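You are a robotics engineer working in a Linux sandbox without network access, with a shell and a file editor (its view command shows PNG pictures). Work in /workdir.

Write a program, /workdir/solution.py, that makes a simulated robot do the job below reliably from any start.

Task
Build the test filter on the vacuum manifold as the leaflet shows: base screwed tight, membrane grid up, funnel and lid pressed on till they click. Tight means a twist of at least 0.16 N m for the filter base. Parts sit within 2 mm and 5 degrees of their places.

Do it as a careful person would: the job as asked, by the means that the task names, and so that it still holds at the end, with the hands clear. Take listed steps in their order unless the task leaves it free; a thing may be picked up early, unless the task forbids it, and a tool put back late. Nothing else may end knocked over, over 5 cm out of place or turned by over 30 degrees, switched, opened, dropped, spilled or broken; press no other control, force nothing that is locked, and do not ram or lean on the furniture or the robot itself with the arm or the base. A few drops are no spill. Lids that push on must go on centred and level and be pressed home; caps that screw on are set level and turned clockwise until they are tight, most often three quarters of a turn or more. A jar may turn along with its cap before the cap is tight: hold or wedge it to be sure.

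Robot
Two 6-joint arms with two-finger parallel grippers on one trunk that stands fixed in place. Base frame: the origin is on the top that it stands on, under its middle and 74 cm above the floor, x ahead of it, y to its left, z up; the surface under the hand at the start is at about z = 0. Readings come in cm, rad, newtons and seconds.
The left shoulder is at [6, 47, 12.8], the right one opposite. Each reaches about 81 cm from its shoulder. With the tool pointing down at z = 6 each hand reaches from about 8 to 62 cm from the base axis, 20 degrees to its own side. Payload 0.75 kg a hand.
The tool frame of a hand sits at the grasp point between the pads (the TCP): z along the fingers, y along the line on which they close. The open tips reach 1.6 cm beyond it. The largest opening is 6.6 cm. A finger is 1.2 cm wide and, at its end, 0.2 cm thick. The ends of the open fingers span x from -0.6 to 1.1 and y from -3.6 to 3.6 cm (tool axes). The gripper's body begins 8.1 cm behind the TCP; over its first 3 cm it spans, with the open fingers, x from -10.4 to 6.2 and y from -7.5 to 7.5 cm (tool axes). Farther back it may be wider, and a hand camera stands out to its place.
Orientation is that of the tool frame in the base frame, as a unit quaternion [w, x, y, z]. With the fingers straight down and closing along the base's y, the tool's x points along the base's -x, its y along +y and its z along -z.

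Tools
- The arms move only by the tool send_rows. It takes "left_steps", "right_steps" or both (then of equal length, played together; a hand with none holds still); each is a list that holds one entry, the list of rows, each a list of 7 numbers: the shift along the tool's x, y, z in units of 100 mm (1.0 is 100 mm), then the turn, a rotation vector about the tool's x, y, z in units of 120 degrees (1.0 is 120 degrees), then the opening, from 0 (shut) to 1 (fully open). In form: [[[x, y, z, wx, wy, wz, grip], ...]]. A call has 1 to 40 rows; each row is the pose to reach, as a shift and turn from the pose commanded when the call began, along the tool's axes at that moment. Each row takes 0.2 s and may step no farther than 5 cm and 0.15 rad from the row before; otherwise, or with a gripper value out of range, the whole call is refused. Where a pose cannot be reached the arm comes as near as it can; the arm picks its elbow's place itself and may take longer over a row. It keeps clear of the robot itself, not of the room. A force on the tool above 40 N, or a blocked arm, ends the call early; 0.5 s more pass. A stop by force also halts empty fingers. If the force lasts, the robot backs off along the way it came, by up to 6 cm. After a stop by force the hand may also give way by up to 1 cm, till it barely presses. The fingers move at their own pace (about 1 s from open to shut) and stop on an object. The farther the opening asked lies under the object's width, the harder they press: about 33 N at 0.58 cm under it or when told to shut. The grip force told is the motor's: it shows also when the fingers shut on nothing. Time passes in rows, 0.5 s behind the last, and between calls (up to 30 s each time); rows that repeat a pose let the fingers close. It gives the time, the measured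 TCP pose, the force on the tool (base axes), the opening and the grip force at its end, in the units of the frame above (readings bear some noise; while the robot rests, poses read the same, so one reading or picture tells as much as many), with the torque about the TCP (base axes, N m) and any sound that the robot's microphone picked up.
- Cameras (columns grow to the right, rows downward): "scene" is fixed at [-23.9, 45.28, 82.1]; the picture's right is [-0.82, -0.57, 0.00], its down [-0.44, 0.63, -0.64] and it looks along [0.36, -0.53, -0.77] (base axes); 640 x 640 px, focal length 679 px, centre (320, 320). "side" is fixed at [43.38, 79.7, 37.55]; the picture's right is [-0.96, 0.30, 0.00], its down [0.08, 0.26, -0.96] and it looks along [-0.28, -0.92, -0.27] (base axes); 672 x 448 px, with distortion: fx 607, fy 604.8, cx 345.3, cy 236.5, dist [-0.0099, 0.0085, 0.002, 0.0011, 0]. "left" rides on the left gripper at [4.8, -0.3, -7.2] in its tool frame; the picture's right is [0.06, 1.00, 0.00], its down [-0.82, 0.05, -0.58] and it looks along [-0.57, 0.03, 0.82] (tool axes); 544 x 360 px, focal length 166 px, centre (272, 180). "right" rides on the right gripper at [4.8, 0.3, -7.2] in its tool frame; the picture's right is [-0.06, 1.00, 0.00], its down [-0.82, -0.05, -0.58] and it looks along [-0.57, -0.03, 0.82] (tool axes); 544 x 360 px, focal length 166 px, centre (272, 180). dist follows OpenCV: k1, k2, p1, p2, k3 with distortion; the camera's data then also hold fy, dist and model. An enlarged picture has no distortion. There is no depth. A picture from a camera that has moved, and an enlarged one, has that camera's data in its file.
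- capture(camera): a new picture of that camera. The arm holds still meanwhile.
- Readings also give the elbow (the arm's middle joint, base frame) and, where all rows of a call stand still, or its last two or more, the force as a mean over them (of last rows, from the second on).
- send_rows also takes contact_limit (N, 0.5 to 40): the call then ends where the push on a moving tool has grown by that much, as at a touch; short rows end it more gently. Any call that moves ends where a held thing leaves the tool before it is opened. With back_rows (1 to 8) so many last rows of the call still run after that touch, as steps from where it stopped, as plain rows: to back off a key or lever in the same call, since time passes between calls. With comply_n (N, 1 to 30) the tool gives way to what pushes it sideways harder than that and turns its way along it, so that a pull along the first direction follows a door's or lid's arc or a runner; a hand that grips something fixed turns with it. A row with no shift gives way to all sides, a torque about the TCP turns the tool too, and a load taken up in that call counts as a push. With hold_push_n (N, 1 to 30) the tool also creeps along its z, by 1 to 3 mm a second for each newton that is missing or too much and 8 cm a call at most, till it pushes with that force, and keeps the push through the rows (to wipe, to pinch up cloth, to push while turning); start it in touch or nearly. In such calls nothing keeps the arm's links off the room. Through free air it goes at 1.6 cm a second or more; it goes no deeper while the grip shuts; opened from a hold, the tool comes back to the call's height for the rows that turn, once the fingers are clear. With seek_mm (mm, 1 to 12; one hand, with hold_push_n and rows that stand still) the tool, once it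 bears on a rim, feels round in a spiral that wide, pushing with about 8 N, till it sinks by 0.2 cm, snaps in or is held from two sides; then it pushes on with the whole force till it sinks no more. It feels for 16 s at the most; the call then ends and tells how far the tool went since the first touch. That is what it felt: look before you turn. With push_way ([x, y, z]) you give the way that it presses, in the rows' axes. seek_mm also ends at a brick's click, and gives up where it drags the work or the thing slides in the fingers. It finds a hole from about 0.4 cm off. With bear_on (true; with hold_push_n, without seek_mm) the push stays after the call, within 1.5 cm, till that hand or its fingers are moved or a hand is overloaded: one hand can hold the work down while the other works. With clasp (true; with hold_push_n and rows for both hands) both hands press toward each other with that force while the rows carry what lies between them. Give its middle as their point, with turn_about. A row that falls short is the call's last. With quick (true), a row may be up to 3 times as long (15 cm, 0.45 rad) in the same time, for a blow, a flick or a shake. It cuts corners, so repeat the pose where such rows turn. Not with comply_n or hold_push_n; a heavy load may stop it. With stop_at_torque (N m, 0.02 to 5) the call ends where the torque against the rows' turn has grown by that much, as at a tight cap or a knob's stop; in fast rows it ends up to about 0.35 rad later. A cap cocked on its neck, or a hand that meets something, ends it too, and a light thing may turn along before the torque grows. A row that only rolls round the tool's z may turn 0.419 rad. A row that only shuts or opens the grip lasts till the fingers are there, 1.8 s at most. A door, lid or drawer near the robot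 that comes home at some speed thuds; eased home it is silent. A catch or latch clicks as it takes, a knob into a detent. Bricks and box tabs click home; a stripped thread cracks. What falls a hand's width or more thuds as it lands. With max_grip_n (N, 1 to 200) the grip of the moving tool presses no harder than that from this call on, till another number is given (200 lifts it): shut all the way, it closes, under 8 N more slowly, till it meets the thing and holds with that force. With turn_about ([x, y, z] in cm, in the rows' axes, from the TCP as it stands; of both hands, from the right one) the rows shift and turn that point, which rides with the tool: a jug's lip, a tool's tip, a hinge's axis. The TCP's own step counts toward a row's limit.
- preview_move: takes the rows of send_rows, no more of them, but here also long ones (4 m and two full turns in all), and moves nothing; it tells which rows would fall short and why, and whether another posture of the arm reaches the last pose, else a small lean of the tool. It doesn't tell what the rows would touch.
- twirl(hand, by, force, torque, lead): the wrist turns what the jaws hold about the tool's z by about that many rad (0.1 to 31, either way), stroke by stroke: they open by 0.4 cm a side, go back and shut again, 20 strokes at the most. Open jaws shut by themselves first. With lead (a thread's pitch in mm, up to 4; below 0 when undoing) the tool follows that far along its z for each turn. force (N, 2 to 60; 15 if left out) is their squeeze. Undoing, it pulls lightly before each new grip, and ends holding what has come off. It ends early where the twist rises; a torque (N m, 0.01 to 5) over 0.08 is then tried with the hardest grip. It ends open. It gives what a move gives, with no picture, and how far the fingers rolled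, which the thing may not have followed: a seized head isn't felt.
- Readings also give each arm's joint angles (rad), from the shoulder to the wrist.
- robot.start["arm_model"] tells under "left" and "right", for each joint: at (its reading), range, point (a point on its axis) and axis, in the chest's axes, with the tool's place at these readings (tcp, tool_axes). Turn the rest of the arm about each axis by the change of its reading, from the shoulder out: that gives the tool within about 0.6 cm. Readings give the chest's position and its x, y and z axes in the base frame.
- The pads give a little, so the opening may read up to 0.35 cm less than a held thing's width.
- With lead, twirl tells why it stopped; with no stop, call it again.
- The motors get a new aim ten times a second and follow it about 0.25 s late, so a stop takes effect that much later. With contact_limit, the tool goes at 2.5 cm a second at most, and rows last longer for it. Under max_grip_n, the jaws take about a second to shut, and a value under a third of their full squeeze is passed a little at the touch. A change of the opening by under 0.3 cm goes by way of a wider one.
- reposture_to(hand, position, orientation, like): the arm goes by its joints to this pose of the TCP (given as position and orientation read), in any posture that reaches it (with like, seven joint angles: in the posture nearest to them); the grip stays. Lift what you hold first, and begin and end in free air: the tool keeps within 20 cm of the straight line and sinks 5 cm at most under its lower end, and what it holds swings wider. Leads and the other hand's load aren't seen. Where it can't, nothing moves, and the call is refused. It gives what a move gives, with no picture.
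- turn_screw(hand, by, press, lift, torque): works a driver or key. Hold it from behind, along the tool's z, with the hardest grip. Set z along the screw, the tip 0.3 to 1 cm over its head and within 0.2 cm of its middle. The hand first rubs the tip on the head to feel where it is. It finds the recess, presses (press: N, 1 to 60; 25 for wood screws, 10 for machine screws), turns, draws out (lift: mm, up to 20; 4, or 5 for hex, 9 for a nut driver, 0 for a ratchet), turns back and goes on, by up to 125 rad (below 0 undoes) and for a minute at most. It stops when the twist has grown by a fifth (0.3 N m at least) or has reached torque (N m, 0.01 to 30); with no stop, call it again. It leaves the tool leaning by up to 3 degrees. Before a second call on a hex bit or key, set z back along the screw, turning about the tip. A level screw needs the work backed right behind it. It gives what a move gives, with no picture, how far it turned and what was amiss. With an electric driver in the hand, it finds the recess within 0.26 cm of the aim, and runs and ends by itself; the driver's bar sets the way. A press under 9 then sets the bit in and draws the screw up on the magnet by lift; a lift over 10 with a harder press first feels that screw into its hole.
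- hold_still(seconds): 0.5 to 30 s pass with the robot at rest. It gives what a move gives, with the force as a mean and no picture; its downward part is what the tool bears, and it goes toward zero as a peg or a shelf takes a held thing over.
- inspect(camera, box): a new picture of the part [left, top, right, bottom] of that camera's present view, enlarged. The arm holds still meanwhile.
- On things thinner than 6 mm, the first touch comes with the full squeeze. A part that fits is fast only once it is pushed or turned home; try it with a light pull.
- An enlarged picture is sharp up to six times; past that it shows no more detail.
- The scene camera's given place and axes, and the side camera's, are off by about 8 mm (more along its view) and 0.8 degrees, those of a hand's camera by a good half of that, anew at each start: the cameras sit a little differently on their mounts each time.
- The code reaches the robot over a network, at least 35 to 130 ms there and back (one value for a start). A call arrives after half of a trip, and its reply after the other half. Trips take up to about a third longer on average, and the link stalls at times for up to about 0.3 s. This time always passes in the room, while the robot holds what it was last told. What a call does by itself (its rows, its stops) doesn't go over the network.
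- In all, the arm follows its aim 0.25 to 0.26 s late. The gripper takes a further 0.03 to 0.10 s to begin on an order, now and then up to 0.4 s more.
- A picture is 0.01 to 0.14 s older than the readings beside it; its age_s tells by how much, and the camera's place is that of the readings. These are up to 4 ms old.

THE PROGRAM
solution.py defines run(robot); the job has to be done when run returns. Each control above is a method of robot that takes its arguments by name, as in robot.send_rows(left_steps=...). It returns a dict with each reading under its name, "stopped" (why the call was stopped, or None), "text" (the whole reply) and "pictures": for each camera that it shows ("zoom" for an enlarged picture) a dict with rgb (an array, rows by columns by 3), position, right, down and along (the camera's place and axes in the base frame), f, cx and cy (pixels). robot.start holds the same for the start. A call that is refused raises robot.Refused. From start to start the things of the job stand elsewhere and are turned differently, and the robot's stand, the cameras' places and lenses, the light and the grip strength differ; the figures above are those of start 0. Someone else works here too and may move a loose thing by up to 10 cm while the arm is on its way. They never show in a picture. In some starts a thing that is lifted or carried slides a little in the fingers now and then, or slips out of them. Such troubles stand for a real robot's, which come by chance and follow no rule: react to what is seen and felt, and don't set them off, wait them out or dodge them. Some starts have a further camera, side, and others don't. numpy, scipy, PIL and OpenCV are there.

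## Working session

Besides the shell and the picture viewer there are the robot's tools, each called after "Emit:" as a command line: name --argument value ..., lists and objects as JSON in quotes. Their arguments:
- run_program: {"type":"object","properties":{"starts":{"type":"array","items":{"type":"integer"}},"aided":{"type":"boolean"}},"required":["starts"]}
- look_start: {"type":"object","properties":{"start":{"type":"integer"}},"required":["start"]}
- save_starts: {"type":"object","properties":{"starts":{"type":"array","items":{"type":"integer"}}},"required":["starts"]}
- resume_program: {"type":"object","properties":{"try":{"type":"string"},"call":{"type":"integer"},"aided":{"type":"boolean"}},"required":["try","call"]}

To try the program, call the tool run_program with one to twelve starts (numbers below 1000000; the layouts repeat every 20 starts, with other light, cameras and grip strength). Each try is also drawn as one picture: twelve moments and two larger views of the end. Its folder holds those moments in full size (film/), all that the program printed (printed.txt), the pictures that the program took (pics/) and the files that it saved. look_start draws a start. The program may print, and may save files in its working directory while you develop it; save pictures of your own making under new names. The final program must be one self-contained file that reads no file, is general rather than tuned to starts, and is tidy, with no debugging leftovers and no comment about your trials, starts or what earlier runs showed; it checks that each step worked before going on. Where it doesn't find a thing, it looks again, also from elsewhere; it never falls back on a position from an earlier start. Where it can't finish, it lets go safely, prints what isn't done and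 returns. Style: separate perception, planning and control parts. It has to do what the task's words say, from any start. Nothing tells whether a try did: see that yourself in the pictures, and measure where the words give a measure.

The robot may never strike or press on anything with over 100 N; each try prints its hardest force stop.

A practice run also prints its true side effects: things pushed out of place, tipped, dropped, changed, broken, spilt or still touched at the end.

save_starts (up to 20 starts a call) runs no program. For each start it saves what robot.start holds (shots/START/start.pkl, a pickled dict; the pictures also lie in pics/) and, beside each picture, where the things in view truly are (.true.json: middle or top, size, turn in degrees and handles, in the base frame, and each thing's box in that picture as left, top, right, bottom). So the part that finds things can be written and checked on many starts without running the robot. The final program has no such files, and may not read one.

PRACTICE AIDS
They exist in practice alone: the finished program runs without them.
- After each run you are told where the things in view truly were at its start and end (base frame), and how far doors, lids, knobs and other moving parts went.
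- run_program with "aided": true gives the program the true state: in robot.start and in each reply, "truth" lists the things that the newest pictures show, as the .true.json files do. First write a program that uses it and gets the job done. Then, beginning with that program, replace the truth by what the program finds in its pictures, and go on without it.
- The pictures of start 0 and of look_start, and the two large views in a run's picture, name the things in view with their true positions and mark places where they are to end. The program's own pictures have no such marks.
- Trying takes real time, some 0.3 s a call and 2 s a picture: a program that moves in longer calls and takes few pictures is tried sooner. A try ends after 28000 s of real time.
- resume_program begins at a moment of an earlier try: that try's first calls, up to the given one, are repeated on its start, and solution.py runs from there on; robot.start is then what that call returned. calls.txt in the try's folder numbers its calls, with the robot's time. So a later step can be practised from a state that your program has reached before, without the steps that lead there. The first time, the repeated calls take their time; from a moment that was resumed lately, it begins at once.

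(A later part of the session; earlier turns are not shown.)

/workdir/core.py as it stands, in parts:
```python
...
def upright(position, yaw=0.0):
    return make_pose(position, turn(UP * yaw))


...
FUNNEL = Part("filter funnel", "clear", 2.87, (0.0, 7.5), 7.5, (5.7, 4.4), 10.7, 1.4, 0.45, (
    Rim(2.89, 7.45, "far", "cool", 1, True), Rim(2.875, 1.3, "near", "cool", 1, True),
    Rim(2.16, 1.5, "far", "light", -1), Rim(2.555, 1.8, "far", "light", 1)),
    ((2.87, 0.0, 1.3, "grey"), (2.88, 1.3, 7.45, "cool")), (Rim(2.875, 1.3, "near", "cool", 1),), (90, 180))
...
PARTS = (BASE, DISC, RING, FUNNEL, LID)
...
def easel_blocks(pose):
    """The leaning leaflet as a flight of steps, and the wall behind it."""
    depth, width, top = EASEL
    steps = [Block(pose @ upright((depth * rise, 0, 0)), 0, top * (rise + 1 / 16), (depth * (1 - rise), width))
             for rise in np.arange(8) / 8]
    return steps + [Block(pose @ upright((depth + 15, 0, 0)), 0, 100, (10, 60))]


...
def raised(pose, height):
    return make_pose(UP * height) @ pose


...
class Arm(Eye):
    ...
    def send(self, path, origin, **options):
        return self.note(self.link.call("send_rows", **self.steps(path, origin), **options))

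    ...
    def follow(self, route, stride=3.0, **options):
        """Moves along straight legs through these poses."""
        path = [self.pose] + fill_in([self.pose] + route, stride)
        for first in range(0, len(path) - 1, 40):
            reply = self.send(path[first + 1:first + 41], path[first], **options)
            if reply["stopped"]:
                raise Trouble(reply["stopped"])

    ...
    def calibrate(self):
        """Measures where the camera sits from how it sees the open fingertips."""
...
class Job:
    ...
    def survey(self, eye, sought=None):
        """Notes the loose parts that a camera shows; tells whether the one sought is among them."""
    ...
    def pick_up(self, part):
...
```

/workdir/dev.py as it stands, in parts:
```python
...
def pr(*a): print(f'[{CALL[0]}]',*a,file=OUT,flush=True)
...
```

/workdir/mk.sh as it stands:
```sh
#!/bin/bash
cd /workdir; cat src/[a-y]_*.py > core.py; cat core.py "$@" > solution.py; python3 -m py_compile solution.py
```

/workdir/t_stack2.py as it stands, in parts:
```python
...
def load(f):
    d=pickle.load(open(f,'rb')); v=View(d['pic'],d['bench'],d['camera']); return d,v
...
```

Emit:
run_program --starts '[300,301,302,303,304,305,306,307,308,309,310,311]' --aided false

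```text
start 300: the program ran to its end; ended at 733 s after 880 calls; force stops 0; side effects: none; picture: runs/047_start300/film.png
truly, at the start (base frame, cm): support disc middle [31.2, 22.1, 0.5], turned 89.0 degrees; membrane ring middle [16.1, -36.8, 0.5], turned -167.0 degrees; filter base middle [28.6, -19.2, 1.8], turned 140.0 degrees; filter funnel middle [28.5, 1.0, 3.8], turned 145.0 degrees; vented lid middle [10.1, 32.0, 1.3], turned 159.0 degrees; leaflet middle [51.2, -4.2, 13.3], turned -89.0 degrees
truly, at the end (base frame, cm): support disc middle [18.0, -5.0, 11.2], turned -60.0 degrees; membrane ring middle [18.0, -5.0, 11.6], turned -54.0 degrees; filter base middle [18.0, -5.0, 9.3], turned 118.0 degrees; filter funnel middle [18.0, -5.0, 14.5], turned 62.0 degrees; vented lid middle [18.0, -5.0, 18.8], turned 110.0 degrees
filter base: it is not seen clearly
The filter is built.

start 301: the program ran to its end; ended at 870 s after 957 calls; force stops 0; side effects: none; picture: runs/047_start301/film.png
truly, at the start (base frame, cm): support disc middle [32.0, 16.6, 0.5], turned -159.0 degrees; membrane ring middle [6.0, -33.7, 0.5], turned -25.0 degrees; filter base middle [1.5, -14.9, 1.8], turned -5.0 degrees; filter funnel middle [19.5, 15.7, 3.8], turned 66.0 degrees; vented lid middle [0.1, 23.3, 1.3], turned -119.0 degrees; leaflet middle [43.5, -14.8, 13.3], turned -103.0 degrees
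truly, at the end (base frame, cm): support disc middle [18.0, -5.0, 11.2], turned -117.0 degrees; membrane ring middle [18.1, -5.0, 11.6], turned -80.0 degrees; filter base middle [18.0, -5.0, 9.3], turned -67.0 degrees; filter funnel middle [18.0, -5.0, 14.5], turned 8.0 degrees; vented lid middle [18.0, -5.0, 18.8], turned -140.0 degrees; leaflet middle [43.5, -14.8, 13.3], turned -103.0 degrees
support disc: it is not seen clearly
The filter is built.

start 302: the program ran to its end; ended at 719 s after 830 calls; force stops 0; side effects: none; picture: runs/047_start302/film.png
truly, at the start (base frame, cm): support disc middle [20.0, 6.1, 0.5], turned 104.0 degrees; membrane ring middle [8.5, 22.5, 0.5], turned 56.0 degrees; filter base middle [17.5, 21.3, 1.8], turned 28.0 degrees; filter funnel middle [7.7, -12.4, 3.8], turned -51.0 degrees; vented lid middle [22.4, -9.0, 1.3], turned 22.0 degrees
truly, at the end (base frame, cm): support disc middle [12.0, 5.0, 11.2], turned -80.0 degrees; membrane ring middle [12.1, 5.0, 11.6], turned 94.0 degrees; filter base middle [12.0, 5.0, 9.3], turned 92.0 degrees; filter funnel middle [12.0, 5.0, 14.5], turned 2.0 degrees; vented lid middle [12.0, 5.0, 18.8], turned 89.0 degrees
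filter base: it is not seen clearly
The filter is built.

start 303: the program ran to its end; ended at 703 s after 716 calls; force stops 0; side effects: none; picture: runs/047_start303/film.png
truly, at the start (base frame, cm): support disc middle [30.8, 11.8, 0.5], turned 0.0 degrees; membrane ring middle [12.6, -25.7, 0.5], turned 63.0 degrees; filter base middle [29.6, -10.3, 1.8], turned -116.0 degrees; filter funnel middle [9.5, 32.3, 3.8], turned 40.0 degrees; vented lid middle [0.6, 20.4, 1.3], turned -17.0 degrees; leaflet middle [48.9, -1.4, 13.3], turned -89.0 degrees
truly, at the end (base frame, cm): support disc middle [18.0, 5.0, 11.2], turned 54.0 degrees; membrane ring middle [18.0, 5.0, 11.6], turned 117.0 degrees; filter base middle [18.0, 5.0, 9.3], turned -42.0 degrees; filter funnel middle [18.0, 5.0, 14.5], turned 115.0 degrees; vented lid middle [18.0, 5.0, 18.8], turned 83.0 degrees
The filter is built.

start 304: the program ran to its end; ended at 731 s after 785 calls; force stops 0; side effects: none; picture: runs/047_start304/film.png
truly, at the start (base frame, cm): support disc middle [24.1, 39.6, 0.5], turned -73.0 degrees; membrane ring middle [5.7, -9.3, 0.5], turned 128.0 degrees; filter base middle [20.1, -17.1, 1.8], turned -146.0 degrees; filter funnel middle [9.1, 12.6, 3.8], turned 50.0 degrees; vented lid middle [16.2, 28.8, 1.3], turned 50.0 degrees
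truly, at the end (base frame, cm): support disc middle [18.0, 4.9, 11.2], turned -54.0 degrees; membrane ring middle [18.0, 5.0, 11.6], turned -128.0 degrees; filter base middle [18.0, 5.0, 9.3], turned -8.0 degrees; filter funnel middle [18.0, 5.0, 14.5], turned 139.0 degrees; vented lid middle [18.0, 5.0, 18.8], turned 109.0 degrees
The filter is built.

start 305: the program ran to its end; ended at 893 s after 982 calls; force stops 0; side effects: none; picture: runs/047_start305/film.png
truly, at the start (base frame, cm): support disc middle [1.5, 8.7, 0.5], turned -96.0 degrees; membrane ring middle [25.8, -7.9, 0.5], turned -130.0 degrees; filter base middle [15.4, -15.4, 1.8], turned 73.0 degrees; filter funnel middle [3.7, -11.6, 3.8], turned -136.0 degrees; vented lid middle [24.7, 19.8, 1.3], turned 10.0 degrees; leaflet middle [47.2, -4.0, 13.3], turned -96.0 degrees
truly, at the end (base frame, cm): support disc middle [18.0, 5.0, 11.2], turned -27.0 degrees; membrane ring middle [18.0, 5.0, 11.6], turned -66.0 degrees; filter base middle [18.0, 5.0, 9.3], turned 125.0 degrees; filter funnel middle [18.0, 5.0, 14.5], turned -83.0 degrees; vented lid middle [18.0, 5.0, 18.8], turned 73.0 degrees
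The filter is built.

start 306: the program ran to its end; ended at 697 s after 790 calls; force stops 0; side effects: none; picture: runs/047_start306/film.png
truly, at the start (base frame, cm): support disc middle [7.4, 10.0, 0.5], turned -177.0 degrees; membrane ring middle [11.3, -23.1, 0.5], turned -93.0 degrees; filter base middle [10.8, -7.4, 1.8], turned 85.0 degrees; filter funnel middle [15.4, 16.0, 3.8], turned -48.0 degrees; vented lid middle [35.7, 10.1, 1.3], turned 85.0 degrees; leaflet middle [43.6, -18.9, 13.3], turned -91.0 degrees
truly, at the end (base frame, cm): support disc middle [18.0, -5.0, 11.2], turned 125.0 degrees; membrane ring middle [18.0, -5.1, 11.6], turned 170.0 degrees; filter base middle [18.0, -5.0, 9.3], turned 99.0 degrees; filter funnel middle [14.2, 35.4, 2.8], turned 100.0 degrees; vented lid middle [35.7, 10.1, 1.3], turned 85.0 degrees; leaflet middle [43.6, -18.9, 13.3], turned -91.0 degrees
filter funnel: stopped in row 12 (right hand): the held thing left the tool; the commanded pose is now the measured one
filter funnel: something is in the way
filter funnel: something is in the way
filter funnel: something is in the way
filter funnel: something is in the way
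filter funnel: something is in the way
filter funnel: something is in the way
filter funnel: something is in the way
filter funnel: something is in the way
Stopped: the filter funnel could not be fitted.
Not done: filter funnel, vented lid.

start 307: the program ran to its end; ended at 745 s after 824 calls; force stops 0; side effects: none; picture: runs/047_start307/film.png
truly, at the start (base frame, cm): support disc middle [15.5, -33.2, 0.5], turned 70.0 degrees; membrane ring middle [30.1, 22.3, 0.5], turned 76.0 degrees; filter base middle [20.6, 4.8, 1.8], turned 36.0 degrees; filter funnel middle [28.2, -21.6, 3.8], turned -65.0 degrees; vented lid middle [30.2, -8.8, 1.3], turned 12.0 degrees
truly, at the end (base frame, cm): support disc middle [12.0, 5.0, 11.2], turned -102.0 degrees; membrane ring middle [12.0, 5.0, 11.6], turned 122.0 degrees; filter base middle [12.0, 5.0, 9.3], turned -142.0 degrees; filter funnel middle [12.0, 5.0, 14.5], turned 21.0 degrees; vented lid middle [12.0, 5.0, 18.8], turned 87.0 degrees
The filter is built.

start 308: the program ran to its end; ended at 706 s after 760 calls; force stops 0; side effects: none; picture: runs/047_start308/film.png
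truly, at the start (base frame, cm): support disc middle [7.1, -10.0, 0.5], turned 51.0 degrees; membrane ring middle [18.5, -21.1, 0.5], turned 75.0 degrees; filter base middle [29.5, -31.5, 1.8], turned -149.0 degrees; filter funnel middle [22.0, 22.3, 3.8], turned 17.0 degrees; vented lid middle [9.5, 14.9, 1.3], turned -28.0 degrees; leaflet middle [39.1, 2.0, 13.3], turned -88.0 degrees
truly, at the end (base frame, cm): support disc middle [18.0, -5.0, 11.2], turned -21.0 degrees; membrane ring middle [18.0, -5.0, 11.6], turned 12.0 degrees; filter base middle [18.0, -5.0, 9.3], turned -175.0 degrees; filter funnel middle [18.0, -5.0, 14.5], turned -99.0 degrees; vented lid middle [18.0, -5.0, 18.8], turned -129.0 degrees
The filter is built.

start 309: the program ran to its end; ended at 745 s after 817 calls; force stops 0; side effects: none; picture: runs/047_start309/film.png
truly, at the start (base frame, cm): support disc middle [9.4, -5.5, 0.5], turned -36.0 degrees; membrane ring middle [10.2, -17.2, 0.5], turned 62.0 degrees; filter base middle [2.4, -29.6, 1.8], turned -68.0 degrees; filter funnel middle [16.0, 29.9, 3.8], turned 58.0 degrees; vented lid middle [9.9, 5.3, 1.3], turned -101.0 degrees; leaflet middle [42.8, -15.9, 13.3], turned -90.0 degrees
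truly, at the end (base frame, cm): support disc middle [18.0, -5.0, 11.2], turned -71.0 degrees; membrane ring middle [18.1, -5.0, 11.6], turned 39.0 degrees; filter base middle [18.0, -5.0, 9.3], turned -166.0 degrees; filter funnel middle [18.0, -5.0, 14.5], turned -6.0 degrees; vented lid middle [18.0, -5.0, 18.8], turned 144.0 degrees; leaflet middle [42.8, -15.9, 13.3], turned -90.0 degrees
The filter is built.

start 310: the program ran to its end; ended at 857 s after 887 calls; force stops 0; side effects: none; picture: runs/047_start310/film.png
truly, at the start (base frame, cm): support disc middle [33.7, 19.5, 0.5], turned -33.0 degrees; membrane ring middle [9.7, -0.1, 0.5], turned 153.0 degrees; filter base middle [3.1, -20.1, 1.8], turned 33.0 degrees; filter funnel middle [20.9, 19.4, 3.8], turned -125.0 degrees; vented lid middle [10.7, 18.4, 1.3], turned 45.0 degrees; leaflet middle [38.5, -11.5, 13.3], turned -104.0 degrees
truly, at the end (base frame, cm): support disc middle [18.0, -5.0, 11.2], turned -149.0 degrees; membrane ring middle [18.0, -5.0, 11.6], turned 8.0 degrees; filter base middle [18.0, -5.0, 9.3], turned -62.0 degrees; filter funnel middle [18.0, -5.0, 14.5], turned 125.0 degrees; vented lid middle [18.0, -5.0, 18.8], turned -78.0 degrees; leaflet middle [38.5, -11.5, 13.3], turned -104.0 degrees
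The filter is built.

start 311: the program ran to its end; ended at 684 s after 765 calls; force stops 0; side effects: none; picture: runs/047_start311/film.png
truly, at the start (base frame, cm): support disc middle [2.9, 24.9, 0.5], turned -144.0 degrees; membrane ring middle [15.5, -18.4, 0.5], turned -47.0 degrees; filter base middle [33.1, -4.1, 1.8], turned 162.0 degrees; filter funnel middle [3.4, 12.0, 3.8], turned 160.0 degrees; vented lid middle [17.8, 36.9, 1.3], turned 104.0 degrees; leaflet middle [50.1, 8.3, 13.3], turned -88.0 degrees
truly, at the end (base frame, cm): support disc middle [18.0, 5.0, 11.2], turned -43.0 degrees; membrane ring middle [18.0, 5.0, 11.6], turned 6.0 degrees; filter base middle [18.0, 5.0, 9.3], turned -141.0 degrees; filter funnel middle [18.0, 5.0, 14.5], turned -133.0 degrees; vented lid middle [18.0, 5.0, 18.8], turned 152.0 degrees
The filter is built.
```

View /workdir/runs/047_start306/film.png

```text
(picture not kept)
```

```bash
cd /workdir && cat lg; ls runs/047_start306; ls runs/047_start306/pics | wc -l; wc -l runs/047_start306/calls.txt; sed -n '1,3p' runs/047_start306/calls.txt | cut -c1-300; grep -n -i "left the tool" runs/047_start306/calls.txt | cut -c1-300; cat hooks.py | head -120
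```

```text
#!/bin/bash
# brief log: ./lg runs/NNN_startS [extra-regex]
grep -aE "=====|!!!|PLACED|heard|STOP|END|put_down|twirl|${2:-zzzz}" $1/log.txt | cut -c1-${W:-170}
calls.txt
film
film.png
pics
printed.txt
solution.py
490
790 runs/047_start306/calls.txt
1 1.1 s send_rows
2 2.7 s send_rows
3 2.8 s capture


import sys; sys.path.insert(0,'/workdir')
import dev; dev.hook(globals())
```

```bash
cd /workdir && ls runs/047_start306/pics | grep png | tail -130 | tr '\n' ' '; echo; sed -n '540,790p' runs/047_start306/calls.txt | awk '{printf "%s:%s:%s ", $1,$2,substr($4,1,4)}'; echo; cat dev.py | head -150
```

```text
373_zoom.png 374_zoom.png 379_zoom.png 380_zoom.png 390_zoom.png 391_zoom.png 392_scene.png 393_zoom.png 394_zoom.png 400_left.png 401_zoom.png 404_zoom.png 409_zoom.png 416_zoom.png 421_zoom.png 427_zoom.png 459_scene.png 460_zoom.png 461_zoom.png 462_zoom.png 468_right.png 469_zoom.png 472_zoom.png 476_zoom.png 483_zoom.png 487_zoom.png 494_zoom.png 505_right.png 506_zoom.png 508_zoom.png 509_zoom.png 510_zoom.png 511_zoom.png 512_zoom.png 513_zoom.png 514_zoom.png 515_zoom.png 516_zoom.png 517_zoom.png 518_zoom.png 519_scene.png 520_zoom.png 521_zoom.png 522_zoom.png 529_left.png 530_zoom.png 531_zoom.png 534_zoom.png 546_zoom.png 565_left.png 566_zoom.png 567_zoom.png 568_scene.png 569_zoom.png 570_zoom.png 571_zoom.png 576_left.png 577_zoom.png 578_zoom.png 581_zoom.png 599_left.png 600_zoom.png 601_zoom.png 602_scene.png 603_zoom.png 604_zoom.png 605_zoom.png 610_left.png 611_zoom.png 612_zoom.png 615_zoom.png 633_left.png 634_zoom.png 636_zoom.png 637_scene.png 638_zoom.png 639_zoom.png 640_zoom.png 645_left.png 646_zoom.png 647_zoom.png 650_zoom.png 668_left.png 669_zoom.png 670_zoom.png 671_scene.png 672_zoom.png 673_zoom.png 674_zoom.png 679_left.png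 680_zoom.png 681_zoom.png 684_zoom.png 695_zoom.png 712_left.png 713_zoom.png 714_zoom.png 715_scene.png 716_zoom.png 717_zoom.png 718_zoom.png 725_left.png 726_zoom.png 727_zoom.png 730_zoom.png 748_left.png 749_zoom.png 750_zoom.png 751_scene.png 752_zoom.png 753_zoom.png 754_zoom.png 765_left.png 766_zoom.png 767_zoom.png 770_zoom.png 787_left.png 788_zoom.png 789_zoom.png 790_scene.png 791_zoom.png 792_zoom.png 793_zoom.png 804_left.png 805_zoom.png 806_zoom.png 809_zoom.png 827_left.png 828_zoom.png 829_zoom.png 
540:494.4:insp 541:495.5:prev 542:497.3:send 543:497.5:insp 544:498.6:send 545:499.4:send 546:500.2:send 547:501.0:send 548:501.8:send 549:502.7:send 550:503.5:send 551:504.3:send 552:505.5:send 553:506.3:send 554:507.1:send 555:507.8:send 556:508.6:send 557:509.4:send 558:510.2:send 559:511.2:send 560:511.3:capt 561:511.6:insp 562:511.8:insp 563:512.9:capt 564:513.3:insp 565:513.8:insp 566:514.1:insp 567:516.5:send 568:517.8:send 569:518.0:prev 570:521.4:send 571:521.5:capt 572:521.8:insp 573:522.1:insp 574:523.5:prev 575:525.2:send 576:525.3:insp 577:526.4:send 578:527.2:send 579:528.0:send 580:528.8:send 581:529.6:send 582:530.4:send 583:531.2:send 584:532.0:send 585:533.2:send 586:534.0:send 587:534.8:send 588:535.5:send 589:536.3:send 590:537.1:send 591:537.9:send 592:538.7:send 593:539.7:send 594:539.8:capt 595:540.1:insp 596:540.4:insp 597:541.5:capt 598:541.9:insp 599:542.4:insp 600:542.8:insp 601:545.2:send 602:546.4:send 603:546.7:prev 604:550.1:send 605:550.2:capt 606:550.5:insp 607:550.8:insp 608:552.1:prev 609:553.9:send 610:554.0:insp 611:555.0:send 612:555.8:send 613:556.6:send 614:557.4:send 615:558.2:send 616:559.0:send 617:559.8:send 618:560.6:send 619:561.8:send 620:562.5:send 621:563.3:send 622:564.1:send 623:564.9:send 624:565.8:send 625:566.6:send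 626:567.4:send 627:568.4:send 628:568.5:capt 629:568.8:insp 630:569.1:insp 631:570.2:capt 632:570.6:insp 633:571.1:insp 634:571.5:insp 635:573.8:send 636:575.0:send 637:575.3:prev 638:578.7:send 639:578.8:capt 640:579.0:insp 641:579.5:insp 642:580.7:prev 643:582.5:send 644:582.5:insp 645:583.6:send 646:584.4:send 647:585.2:send 648:586.0:send 649:586.8:send 650:587.5:send 651:588.3:send 652:589.1:send 653:590.0:send 654:590.9:send 655:590.9:insp 656:592.0:send 657:592.8:send 658:593.6:send 659:594.4:send 660:595.2:send 661:596.0:send 662:596.8:send 663:598.0:send 664:598.7:send 665:599.5:send 666:600.3:send 667:601.1:send 668:601.9:send 669:602.8:send 670:603.8:send 671:603.9:capt 672:604.2:insp 673:604.5:insp 674:605.5:capt 675:605.8:insp 676:606.4:insp 677:606.7:insp 678:609.2:send 679:610.5:send 680:610.8:prev 681:611.1:prev 682:611.3:prev 683:614.7:send 684:614.8:capt 685:615.1:insp 686:615.3:insp 687:616.5:prev 688:618.4:send 689:618.6:insp 690:619.6:send 691:620.4:send 692:621.2:send 693:622.0:send 694:622.8:send 695:623.6:send 696:624.4:send 697:625.2:send 698:626.4:send 699:627.2:send 700:628.0:send 701:628.7:send 702:629.7:send 703:630.4:send 704:631.2:send 705:632.0:send 706:633.0:send 707:633.1:capt 708:633.4:insp 709:633.6:insp 710:634.7:capt 711:635.2:insp 712:635.7:insp 713:636.0:insp 714:638.2:send 715:639.4:send 716:639.7:prev 717:640.0:prev 718:640.2:prev 719:640.5:prev 720:640.8:prev 721:641.1:prev 722:641.3:prev 723:644.7:send 724:644.8:capt 725:645.0:insp 726:645.3:insp 727:646.3:prev 728:648.1:send 729:648.2:insp 730:649.2:send 731:650.0:send 732:650.8:send 733:651.6:send 734:652.4:send 735:653.2:send 736:654.0:send 737:655.2:send 738:656.0:send 739:656.8:send 740:657.6:send 741:658.4:send 742:659.2:send 743:660.0:send 744:660.7:send 745:661.7:send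 746:661.8:capt 747:662.1:insp 748:662.3:insp 749:663.4:capt 750:663.8:insp 751:664.2:insp 752:664.6:insp 753:666.9:send 754:668.1:send 755:668.4:prev 756:668.7:prev 757:668.9:prev 758:669.2:prev 759:669.5:prev 760:669.8:prev 761:670.1:prev 762:673.4:send 763:673.5:capt 764:673.8:insp 765:674.1:insp 766:675.1:prev 767:676.9:send 768:676.9:insp 769:678.0:send 770:678.8:send 771:679.6:send 772:680.4:send 773:681.2:send 774:682.0:send 775:682.8:send 776:683.6:send 777:684.7:send 778:685.5:send 779:686.3:send 780:687.1:send 781:688.0:send 782:688.8:send 783:689.6:send 784:690.4:send 785:691.4:send 786:691.5:capt 787:691.8:insp 788:692.0:insp 789:693.2:prev 790:696.6:send 
"""dev-only hooks: logs every call and saves every fit with an overlay"""
import pickle, cv2, numpy as np, os, sys, time
np.set_printoptions(precision=2, suppress=True, linewidth=170)
OUT=open('log.txt','a'); N=[0]; CALL=[0]; TRUTH={}
def pr(*a): print(f'[{CALL[0]}]',*a,file=OUT,flush=True)
def tr(part):
    t=TRUTH.get(part.name.split()[-1]); return '' if t is None else f"T{t['centre'][:2]} z{t['foot_top_z'][0]} tilt{t['tilt']} yaw{t['yaw']}"
KEYS=('position','orientation','ft_force','mean force','ft_torque','width','grip_force','joint angles','elbow')
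LIMIT=[2500]
class Abort(Exception): pass
class Spy:
    def __init__(s,r): s._r=r; s.start=r.start; s.Refused=r.Refused; s._t(r.start)
    def _t(s,r):
        for t in r.get('truth') or []: TRUTH[t['name'].split()[-1]]=t
    def __getattr__(s,n):
        def f(**k):
            if CALL[0]>LIMIT[0]: raise Abort()
            r=getattr(s._r,n)(**k); CALL[0]+=1; s._t(r)
            ex=[l for l in r['text'].split('\n') if not l.startswith(('time','chest','left joints','right joints','every row','stops so far','stopped')) and not l.split(':')[0].endswith(KEYS)]
            o={a:b for a,b in k.items() if 'steps' not in a and a not in('contact_limit','push_way')}
            if n=='preview_move':
                if ex: pr('preview',ex[0][22:100])
            elif n in('inspect','capture'):
                if 'heard' in r['text']: pr(n,[l for l in ex if 'heard' in l])
            else:
                h='left' if 'left_steps' in k or k.get('hand')=='left' else 'right'
                if ex or r['stopped'] or o: pr('CALL',n if n!='send_rows' else '',o or '',('STOP '+r['stopped']) if r['stopped'] else '',[e[:120] for e in ex] or '',*[r.get(f'{h}_{x}','') for x in('position','ft_force','ft_torque','width')])
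                else: pr('      .',h[0],len(k[h+'_steps'][0]),*[r.get(f'{h}_{x}','') for x in('position','ft_force','ft_torque','width')])
            return r
        return f
def overlay(G,view,cs,F,hidden):
    img=cv2.resize(view.rgb[:,:,::-1],None,fx=2,fy=2,interpolation=cv2.INTER_CUBIC)
    for c in cs:
        U=view.project(G['apply'](F.pose,c.points)); H=view.sample(hidden,U) if hidden is not None else 0*U[:,0]
        for u,h in zip(U,H):
            if np.all(abs(u)<1e4): cv2.circle(img,tuple(int(x) for x in np.round(((u+0.5)*2-0.5)*16)),36,(255,255,0) if h>.5 else (0,0,255),-1,cv2.LINE_AA,4)
    cv2.putText(img,f"{F.support:.2f} {F.count} t{np.degrees(G['tilt_of'](F.pose)):.0f}",(5,90),0,1.5,(0,255,255),3); return img
def hook(G):
    fit=G['fit_shape']
    def fit_shape(view,shape,guess,shift,tilt,search=0.0,hidden=None,**k):
        F=fit(view,shape,guess,shift,tilt,search,hidden,**k); N[0]+=1; fr=sys._getframe(1); part=fr.f_locals.get('part')
        what=part.name.split()[-1] if part else fr.f_code.co_name.split('_')[-1]
        name=f'f{N[0]:03d}_{what}_{fr.f_back.f_code.co_name}'
        img=overlay(G,view,shape(G['apply'](G['inverse'](F.pose),view.camera[:3,3])),F,hidden); cv2.imwrite(name+'.jpg',img,[cv2.IMWRITE_JPEG_QUALITY,80])
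        arm=fr.f_locals.get('self')
        pickle.dump(dict(pic=view.picture,bench=view.bench,camera=view.camera,guess=guess,pose=F.pose,hidden=None if hidden is None else np.packbits(hidden>.5),args=(shift,tilt,search),truth=dict(TRUTH),call=CALL[0],support=F.support,tool=getattr(arm,'pose',None),hand=getattr(arm,'name',None),width=getattr(arm,'width',None)),open(name+'.pk','wb'))
        pr('  ',name,f'sup {F.support:.2f} n {F.count}','pos',F.pose[:3,3],'d',F.pose[:3,3]-guess[:3,3],'tilt',np.degrees(G['turn_between'](G['UP'],F.pose[:3,2]))[:2].round(1),tr(part) if part else '')
        return F
    G['fit_shape']=fit_shape
    anyw=G['fit_any_way_up']
    def fit_any(view,part,spot,hidden):
        F=anyw(view,part,spot,hidden); N[0]+=1; name=f'f{N[0]:03d}_{part.name.split()[-1]}_any'
        img=overlay(G,view,G['solid_contours'](part,G['apply'](G['inverse'](F.pose),view.camera[:3,3])),F,hidden); cv2.imwrite(name+'.jpg',img,[cv2.IMWRITE_JPEG_QUALITY,80])
        pickle.dump(dict(pic=view.picture,bench=view.bench,camera=view.camera,spot=spot,pose=F.pose,hidden=np.packbits(hidden>.5),truth=dict(TRUTH),call=CALL[0],support=F.support),open(name+'.pk','wb'))
        pr('  ',name,f'sup {F.support:.2f} n {F.count}','mid',G['apply'](F.pose,G['UP']*part.height/2),'tilt %.0f'%np.degrees(G['tilt_of'](F.pose)),tr(part)); return F
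    G['fit_any_way_up']=fit_any
    init=G['View'].__init__
    def vinit(s,picture,bench,camera=None): init(s,picture,bench,camera); s.picture=picture; s.bench=bench
    G['View'].__init__=vinit
    def wrap(cls,name,after=None,before=None):
        f=getattr(G.get(cls),name,None)
        if f is None: return
        def g(s,*a,**k):
            c=CALL[0]
            if before: before(s,*a,**k)
            try: r=f(s,*a,**k)
            except G['Trouble'] as t:
                if not getattr(t,'seen',0): t.seen=1; pr('!!!',name,t)
                raise
            if after: after(s,r,CALL[0]-c,*a,**k)
            return r
        setattr(G[cls],name,g)
    deg=lambda P:np.degrees(P[:2,2]).round(1)
    wrap('Arm','settle',lambda s,r,n,goal,*a,**k:pr('   settle',n,'err mm',(G['offset'](goal,s.pose)[:3]*10).round(1),'deg %.1f'%np.degrees(np.linalg.norm(G['offset'](goal,s.pose)[3:]))))
    cur=[None]
    def begin(s,p): cur[0]=p; pr('=====',p.name,tr(p))
    wrap('Job','install',before=begin)
    wrap('Job','go_over',lambda s,r,n,arm,part,spot,*a:pr('over',arm.hand,spot[:3,3],r and 'yaw %.0f lean %.0f'%(np.degrees(r[0]),np.degrees(G['lean'](r[1]))),n,'calls'))
    wrap('Job','measure_hold',lambda s,r,n,*a,**k:pr('   hold',G['inverse'](s.load.hold)[:3,3],deg(G['inverse'](s.load.hold)),s.load.arm.width))
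    wrap('Job','misfit',lambda s,r,n,*a:pr('misfit',r[:3,3],deg(r),tr(s.load.part)))
    def placed(s,r,n,part):
        m=None if r is None else G['inverse'](s.bench.seat(part))@r
        pr('PLACED',*(['none'] if m is None else [m[:3,3],deg(m)]),'snaps',s.link.snaps,tr(part))
    wrap('Job','find_on_stack',placed)
    wrap('Job','survey',lambda s,r,n,eye,*a,**k:pr('seen',eye.name,r,n,{p.name.split()[-1]:x[:2,3].round(1).tolist() for p,x in s.bench.poses.items()}))
    wrap('Job','prepare',lambda s,r,n:pr('SITE',s.bench.site[:2,3],s.bench.manifold[:2,3],'shift',(s.scene.camera-s.scene.mount)[:2,3]))
    for n in('regrip','stroke','put_down','set_on','recover','grasp','release','press_lid','refasten_funnel','finish'): wrap('Job',n,before=lambda s,*a,n=n,**k:pr(n))
    run=G['run']
    def run2(robot):
        t=time.time(); c=time.process_time()
        try: run(Spy(robot))
        except Abort: print('DEV ABORT')
        finally: pr('END real %.0f cpu %.0f'%(time.time()-t,time.process_time()-c))
    G['run']=run2
```

```bash
cd /workdir && python3 - <<'E'
import cv2,numpy as np,json
d='runs/047_start306/pics/'
names=['529_left','534_zoom','546_zoom','565_left','576_left','581_zoom','599_left','679_left','684_zoom','695_zoom','712_left','787_left']
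ims=[]
for n in names:
    im=cv2.imread(d+n+'.png'); im=cv2.resize(im,(544,360)); j=json.load(open(d+n+'.json'))
    cv2.putText(im,n,(5,20),0,0.7,(0,255,255),2); ims.append(im)
    print(n,{k:np.round(v,2).tolist() if k in('position','along','right') else None for k,v in j.items() if k in('position','along','right')})
cv2.imwrite('tmp/m306.png',np.vstack([np.hstack(ims[i:i+3]) for i in range(0,12,3)]))
E
```

```text
529_left {'position': [17.27, 34.85, 20.94], 'right': [-0.22, 0.97, 0.04], 'along': [-0.08, 0.02, -1.0]}
534_zoom {'position': [17.6, 35.11, 18.1], 'right': [-0.23, 0.97, 0.04], 'along': [-0.1, 0.02, -0.99]}
546_zoom {'position': [17.34, 35.36, 16.84], 'right': [-0.24, 0.97, 0.04], 'along': [-0.1, 0.02, -0.99]}
565_left {'position': [17.41, 35.44, 22.16], 'right': [-0.25, 0.97, 0.04], 'along': [-0.1, 0.02, -0.99]}
576_left {'position': [17.08, 34.85, 21.49], 'right': [-0.23, 0.97, 0.03], 'along': [-0.07, 0.01, -1.0]}
581_zoom {'position': [17.58, 35.04, 17.77], 'right': [-0.23, 0.97, 0.04], 'along': [-0.1, 0.02, -0.99]}
599_left {'position': [17.27, 35.45, 23.0], 'right': [-0.24, 0.97, 0.05], 'along': [-0.11, 0.02, -0.99]}
679_left {'position': [17.2, 34.83, 21.6], 'right': [-0.23, 0.97, 0.03], 'along': [-0.07, 0.02, -1.0]}
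684_zoom {'position': [17.7, 35.08, 17.86], 'right': [-0.23, 0.97, 0.04], 'along': [-0.1, 0.01, -0.99]}
695_zoom {'position': [17.3, 35.35, 16.8], 'right': [-0.24, 0.97, 0.04], 'along': [-0.09, 0.02, -1.0]}
712_left {'position': [17.31, 35.43, 22.15], 'right': [-0.24, 0.97, 0.04], 'along': [-0.09, 0.02, -1.0]}
787_left {'position': [17.44, 35.43, 23.11], 'right': [-0.23, 0.97, 0.04], 'along': [-0.11, 0.01, -0.99]}
```

View /workdir/tmp/m306.png

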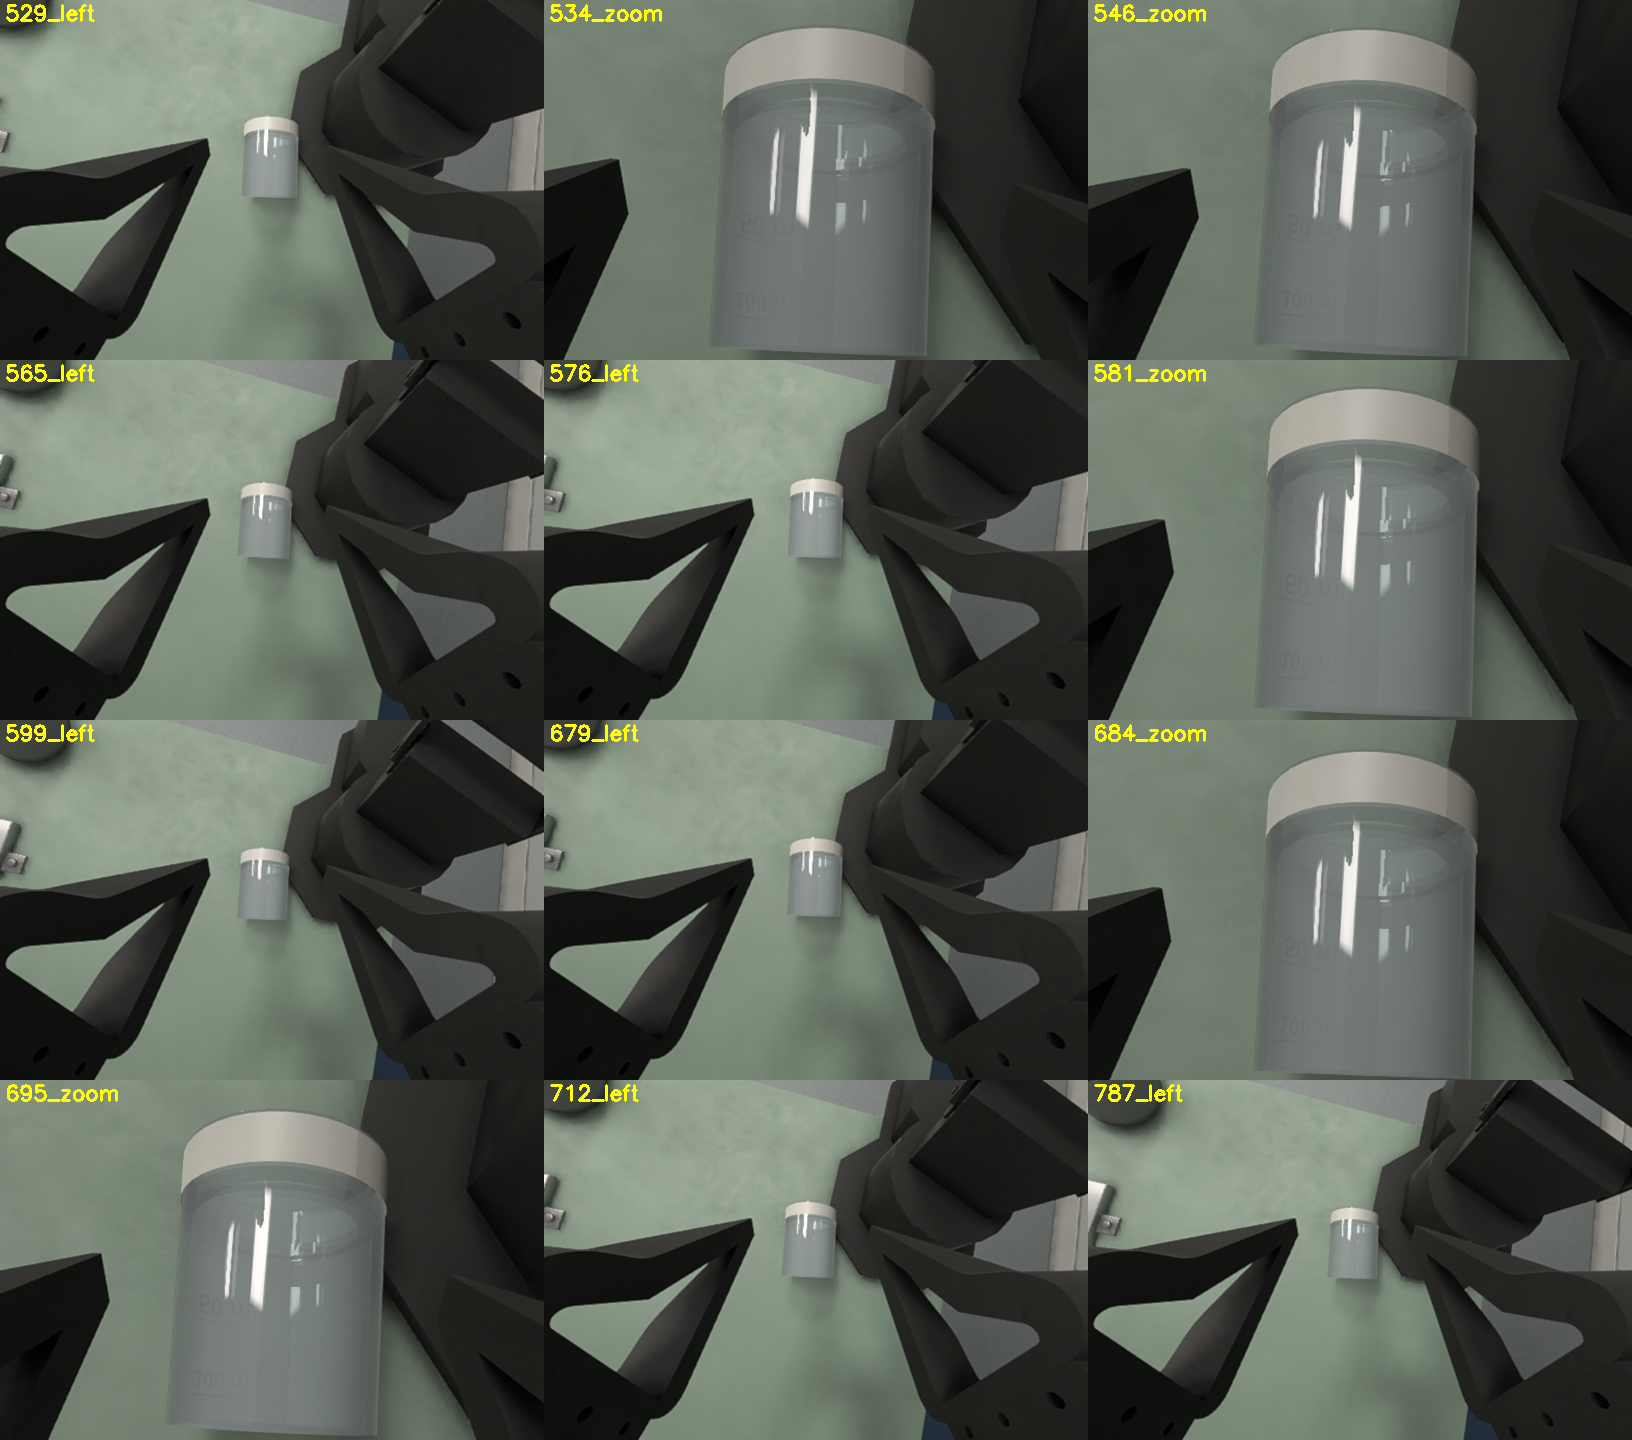

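```bash
cd /workdir && ls exp*.py; cat exp12.py; sed -n '485,530p' runs/047_start306/calls.txt | tr '\n' ';'; cat runs/047_start306/printed.txt | head
```

```text
exp1.py
exp10.py
exp11.py
exp12.py
exp2.py
exp3.py
exp4.py
exp5.py
exp6.py
exp7.py
exp8.py
exp9.py

import sys; sys.path.insert(0,"/workdir")
import dev
def _lay(job, kind, rng):
    part=FUNNEL
    for k in range(3):
        job.persist(job.take, part); arm=job.load.arm
        spots=[s for s in grid((14,-26),(30,26),1.0).reshape(-1,3) if distances(job.bench.blocks(part), s) > 6 and spare_reach(arm.hand, part, s) > 10]
        spots.sort(key=lambda s:-distances(job.bench.blocks(part), s)); spot=spots[rng.integers(min(8,len(spots)))]
        p=pointing_down(spot + UP * 9.5, bearing(arm.hand, spot)+np.pi/2*rng.choice([-1,1])); job.travel(arm, raised(p,3))
        arm.follow([p @ make_pose(rotation=turn((0, -0.95, 0)))]); arm.follow([raised(arm.pose,-2.5)])
        arm.grip(OPENING); arm.follow([raised(arm.pose,6)]); arm.follow([raised(p,10)]); job.recover(part)
        for j in range(3):
            try:
                if not job.load: job.pick_up(part)
                break
            except Trouble as t: job.recover(part)
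        if job.load and lean(job.load.hold)>0.7: break
    else: raise Trouble('harness')
    arm=job.load.arm; b=job.bench; blocks=b.blocks(FUNNEL); side=np.sign(FEET[arm.hand][1])
    for trial in range(8):
        if kind=='foot':
            a=-side*rng.uniform(0.3,0.9); c=FEET[arm.hand]; r0=12.5; skew=rng.uniform(-.35,.35)
        elif kind=='pole':
            a=side*rng.uniform(0.3,1.4); c=np.zeros(3); r0=7.6; skew=rng.uniform(-.2,.2)
        else:
            a=rng.choice([0,np.pi]) if abs(np.sin(yaw_of(b.site)))>.7 else side*np.pi/2; c=b.site[:3,3]*(1,1,0)+(0,side*rng.uniform(0,4),0); r0=7.9; skew=0
        for r in r0+np.arange(8)*0.4:
            spot=c+r*np.array([np.cos(a),np.sin(a),0])
            if distances(blocks,spot+UP*0.3)<2.9: continue
            for flip in (1,-1):
                pose=upright(spot,a+skew+flip*np.pi/2)@lying(FUNNEL,np.pi/2)
                if distances(blocks,apply(pose,part_body(FUNNEL))).min()<0.1: continue
                st=job.go_over(arm,FUNNEL,pose,stance_choices(arm.hand,pose,[job.load.hold],blocks)[:4])
                if st:
                    down=tool_pose(pose,*st); dev.pr('LAY',kind,r,spot,'bank',st[2])
                    arm.settle(raised(down,1.2),.3,.3,.8); arm.settle(raised(down,-1.5),.3,.1,.3,1.1); arm.ease_off()
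                    b.loose.append(FUNNEL); b.poses[FUNNEL]=job.load.pose; job.release(); arm.follow([raised(arm.pose,4)]); job.clear_away(); job.scene.look()
                    return r,st[2]
    job.put_down(); return None
_grasp=Job.grasp
def _g(self,arm,part,pose,*st):
    dev.pr('STANCE',arm.hand,'yaw %.0f'%np.degrees(st[0]),'hold %.0f'%np.degrees(lean(st[1])),st[2:]); return _grasp(self,arm,part,pose,*st)
Job.grasp=_g
def _run(robot):
    """practice only: lay the funnel against an obstacle, then get a level hold again"""
    job = Job(robot); job.prepare(); rng = np.random.default_rng(int(abs(robot.start['pictures']['scene']['position'][0])*100))
    for kind in ('foot', rng.choice(['pole','manifold'])):
        try:
            got=_lay(job,kind,rng); fell=dev.tr(FUNNEL); c=dev.CALL[0]
            if got is None: print('not laid',kind); continue
            job.persist(job.take, FUNNEL)
            print('retaken',kind,np.round(got,2),fell,dev.CALL[0]-c)
            job.put_down(); job.bench.stops=[]
        except Trouble as t:
            print('FAILED',kind,t,dev.tr(FUNNEL)); break
    job.finish()

def run(robot):
    try: _run(robot)
    except Exception as e: print('CRASH',repr(e)); import traceback; traceback.print_exc(file=dev.OUT)
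485 445.5 s inspect;486 447.8 s send_rows;487 448.1 s preview_move;488 452.1 s send_rows;489 453.3 s send_rows;490 453.6 s preview_move;491 457.0 s send_rows;492 457.1 s capture;493 457.3 s inspect;494 457.6 s inspect;495 458.6 s preview_move;496 460.2 s send_rows;497 460.3 s inspect;498 461.4 s send_rows;499 462.2 s send_rows;500 463.0 s send_rows;501 463.8 s send_rows;502 464.5 s send_rows;503 465.3 s send_rows;504 466.1 s send_rows;505 466.9 s send_rows;506 467.7 s send_rows;507 468.5 s send_rows;508 468.6 s inspect;509 469.6 s send_rows;510 470.4 s send_rows;511 471.2 s send_rows;512 472.0 s send_rows;513 472.8 s send_rows;514 473.6 s send_rows;515 474.4 s send_rows;516 475.6 s send_rows;517 476.4 s send_rows;518 477.2 s send_rows;519 478.0 s send_rows;520 478.8 s send_rows;521 479.6 s send_rows;522 480.4 s send_rows;523 481.1 s send_rows;524 481.9 s send_rows;525 482.7 s send_rows;526 483.7 s send_rows;527 483.8 s capture;528 484.1 s inspect;529 484.3 s inspect;530 485.4 s capture;filter funnel: stopped in row 12 (right hand): the held thing left the tool; the commanded pose is now the measured one
filter funnel: something is in the way
filter funnel: something is in the way
filter funnel: something is in the way
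filter funnel: something is in the way
filter funnel: something is in the way
filter funnel: something is in the way
filter funnel: something is in the way
filter funnel: something is in the way
Stopped: the filter funnel could not be fitted.
```

```bash
cd /workdir && grep -ln "capture" exp*.py *.py | tr '\n' ' '; cat > exp13.py <<'E'

import sys; sys.path.insert(0,"/workdir")
import dev
class _R:
    def __init__(s,r):
        s._r=r; s.Refused=r.Refused; st=dict(r.hold_still(seconds=0.5)); st['pictures']={}
        for c in('left','right','scene'): st['pictures'][c]=r.capture(camera=c)['pictures'][c]
        s.start=st
    def __getattr__(s,n): return getattr(s._r,n)
def _resume(robot,site,easel,built):
    job=Job(_R(robot)); b=job.bench
    b.site=upright((*site[:2],0),site[2]); b.manifold=b.site; b.built=list(built); b.loose=[p for p in PARTS if p not in built]
    b.easel=easel_blocks(upright((*easel[:2],0),easel[2])); job.builder=job.arms['left' if site[1]>0 else 'right']
    for arm in job.arms.values():
        arm.follow([raised(arm.pose,3)]); arm.follow([arm.home]); dev.pr('calib',arm.calibrate())
    return job
def _run(robot):
    job=_resume(robot,(18,-5,0),(43.6,-18.9,0),PARTS[:3])
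    job.survey(job.scene)
    try: job.pick_up(FUNNEL)
    except Trouble as t: print(t)
    arm=job.arms['left']; dev.pr(arm.pose, arm.elbow)
    for k in range(3):
        r=arm.send([raised(arm.pose,-1.0)],arm.pose); dev.pr(r['text'])
    robot.capture(camera='left'); robot.capture(camera='scene')
def run(robot):
    try: _run(robot)
    except Exception as e: print('CRASH',repr(e)); import traceback; traceback.print_exc(file=dev.OUT)
E
./mk.sh exp13.py hooks.py
```

```text
exp1.py exp3.py exp4.py exp5.py exp7.py core.py dev.py exp1.py exp3.py exp4.py exp5.py exp7.py lib.py solution.py 
```

Emit:
resume_program --try "047_start306" --call 488 --aided true

```text
start 306: the program ran to its end; ended at 471 s after 44 calls; force stops 0; side effects: test funnel is still touched; picture: runs/048_start306/film.png
truly, at the start (base frame, cm): support disc middle [7.4, 10.0, 0.5], turned -177.0 degrees; membrane ring middle [11.3, -23.1, 0.5], turned -93.0 degrees; filter base middle [10.8, -7.4, 1.8], turned 85.0 degrees; filter funnel middle [15.4, 16.0, 3.8], turned -48.0 degrees; vented lid middle [35.7, 10.1, 1.3], turned 85.0 degrees; leaflet middle [43.6, -18.9, 13.3], turned -91.0 degrees
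truly, at the end (base frame, cm): support disc middle [18.0, -5.0, 11.2], turned 125.0 degrees; membrane ring middle [18.0, -5.1, 11.6], turned 170.0 degrees; filter base middle [18.0, -5.0, 9.3], turned 99.0 degrees; filter funnel middle [14.2, 35.4, 2.8], turned 100.0 degrees; vented lid middle [35.7, 10.1, 1.3], turned 85.0 degrees; leaflet middle [43.6, -18.9, 13.3], turned -91.0 degrees
neither arm gets at it
```

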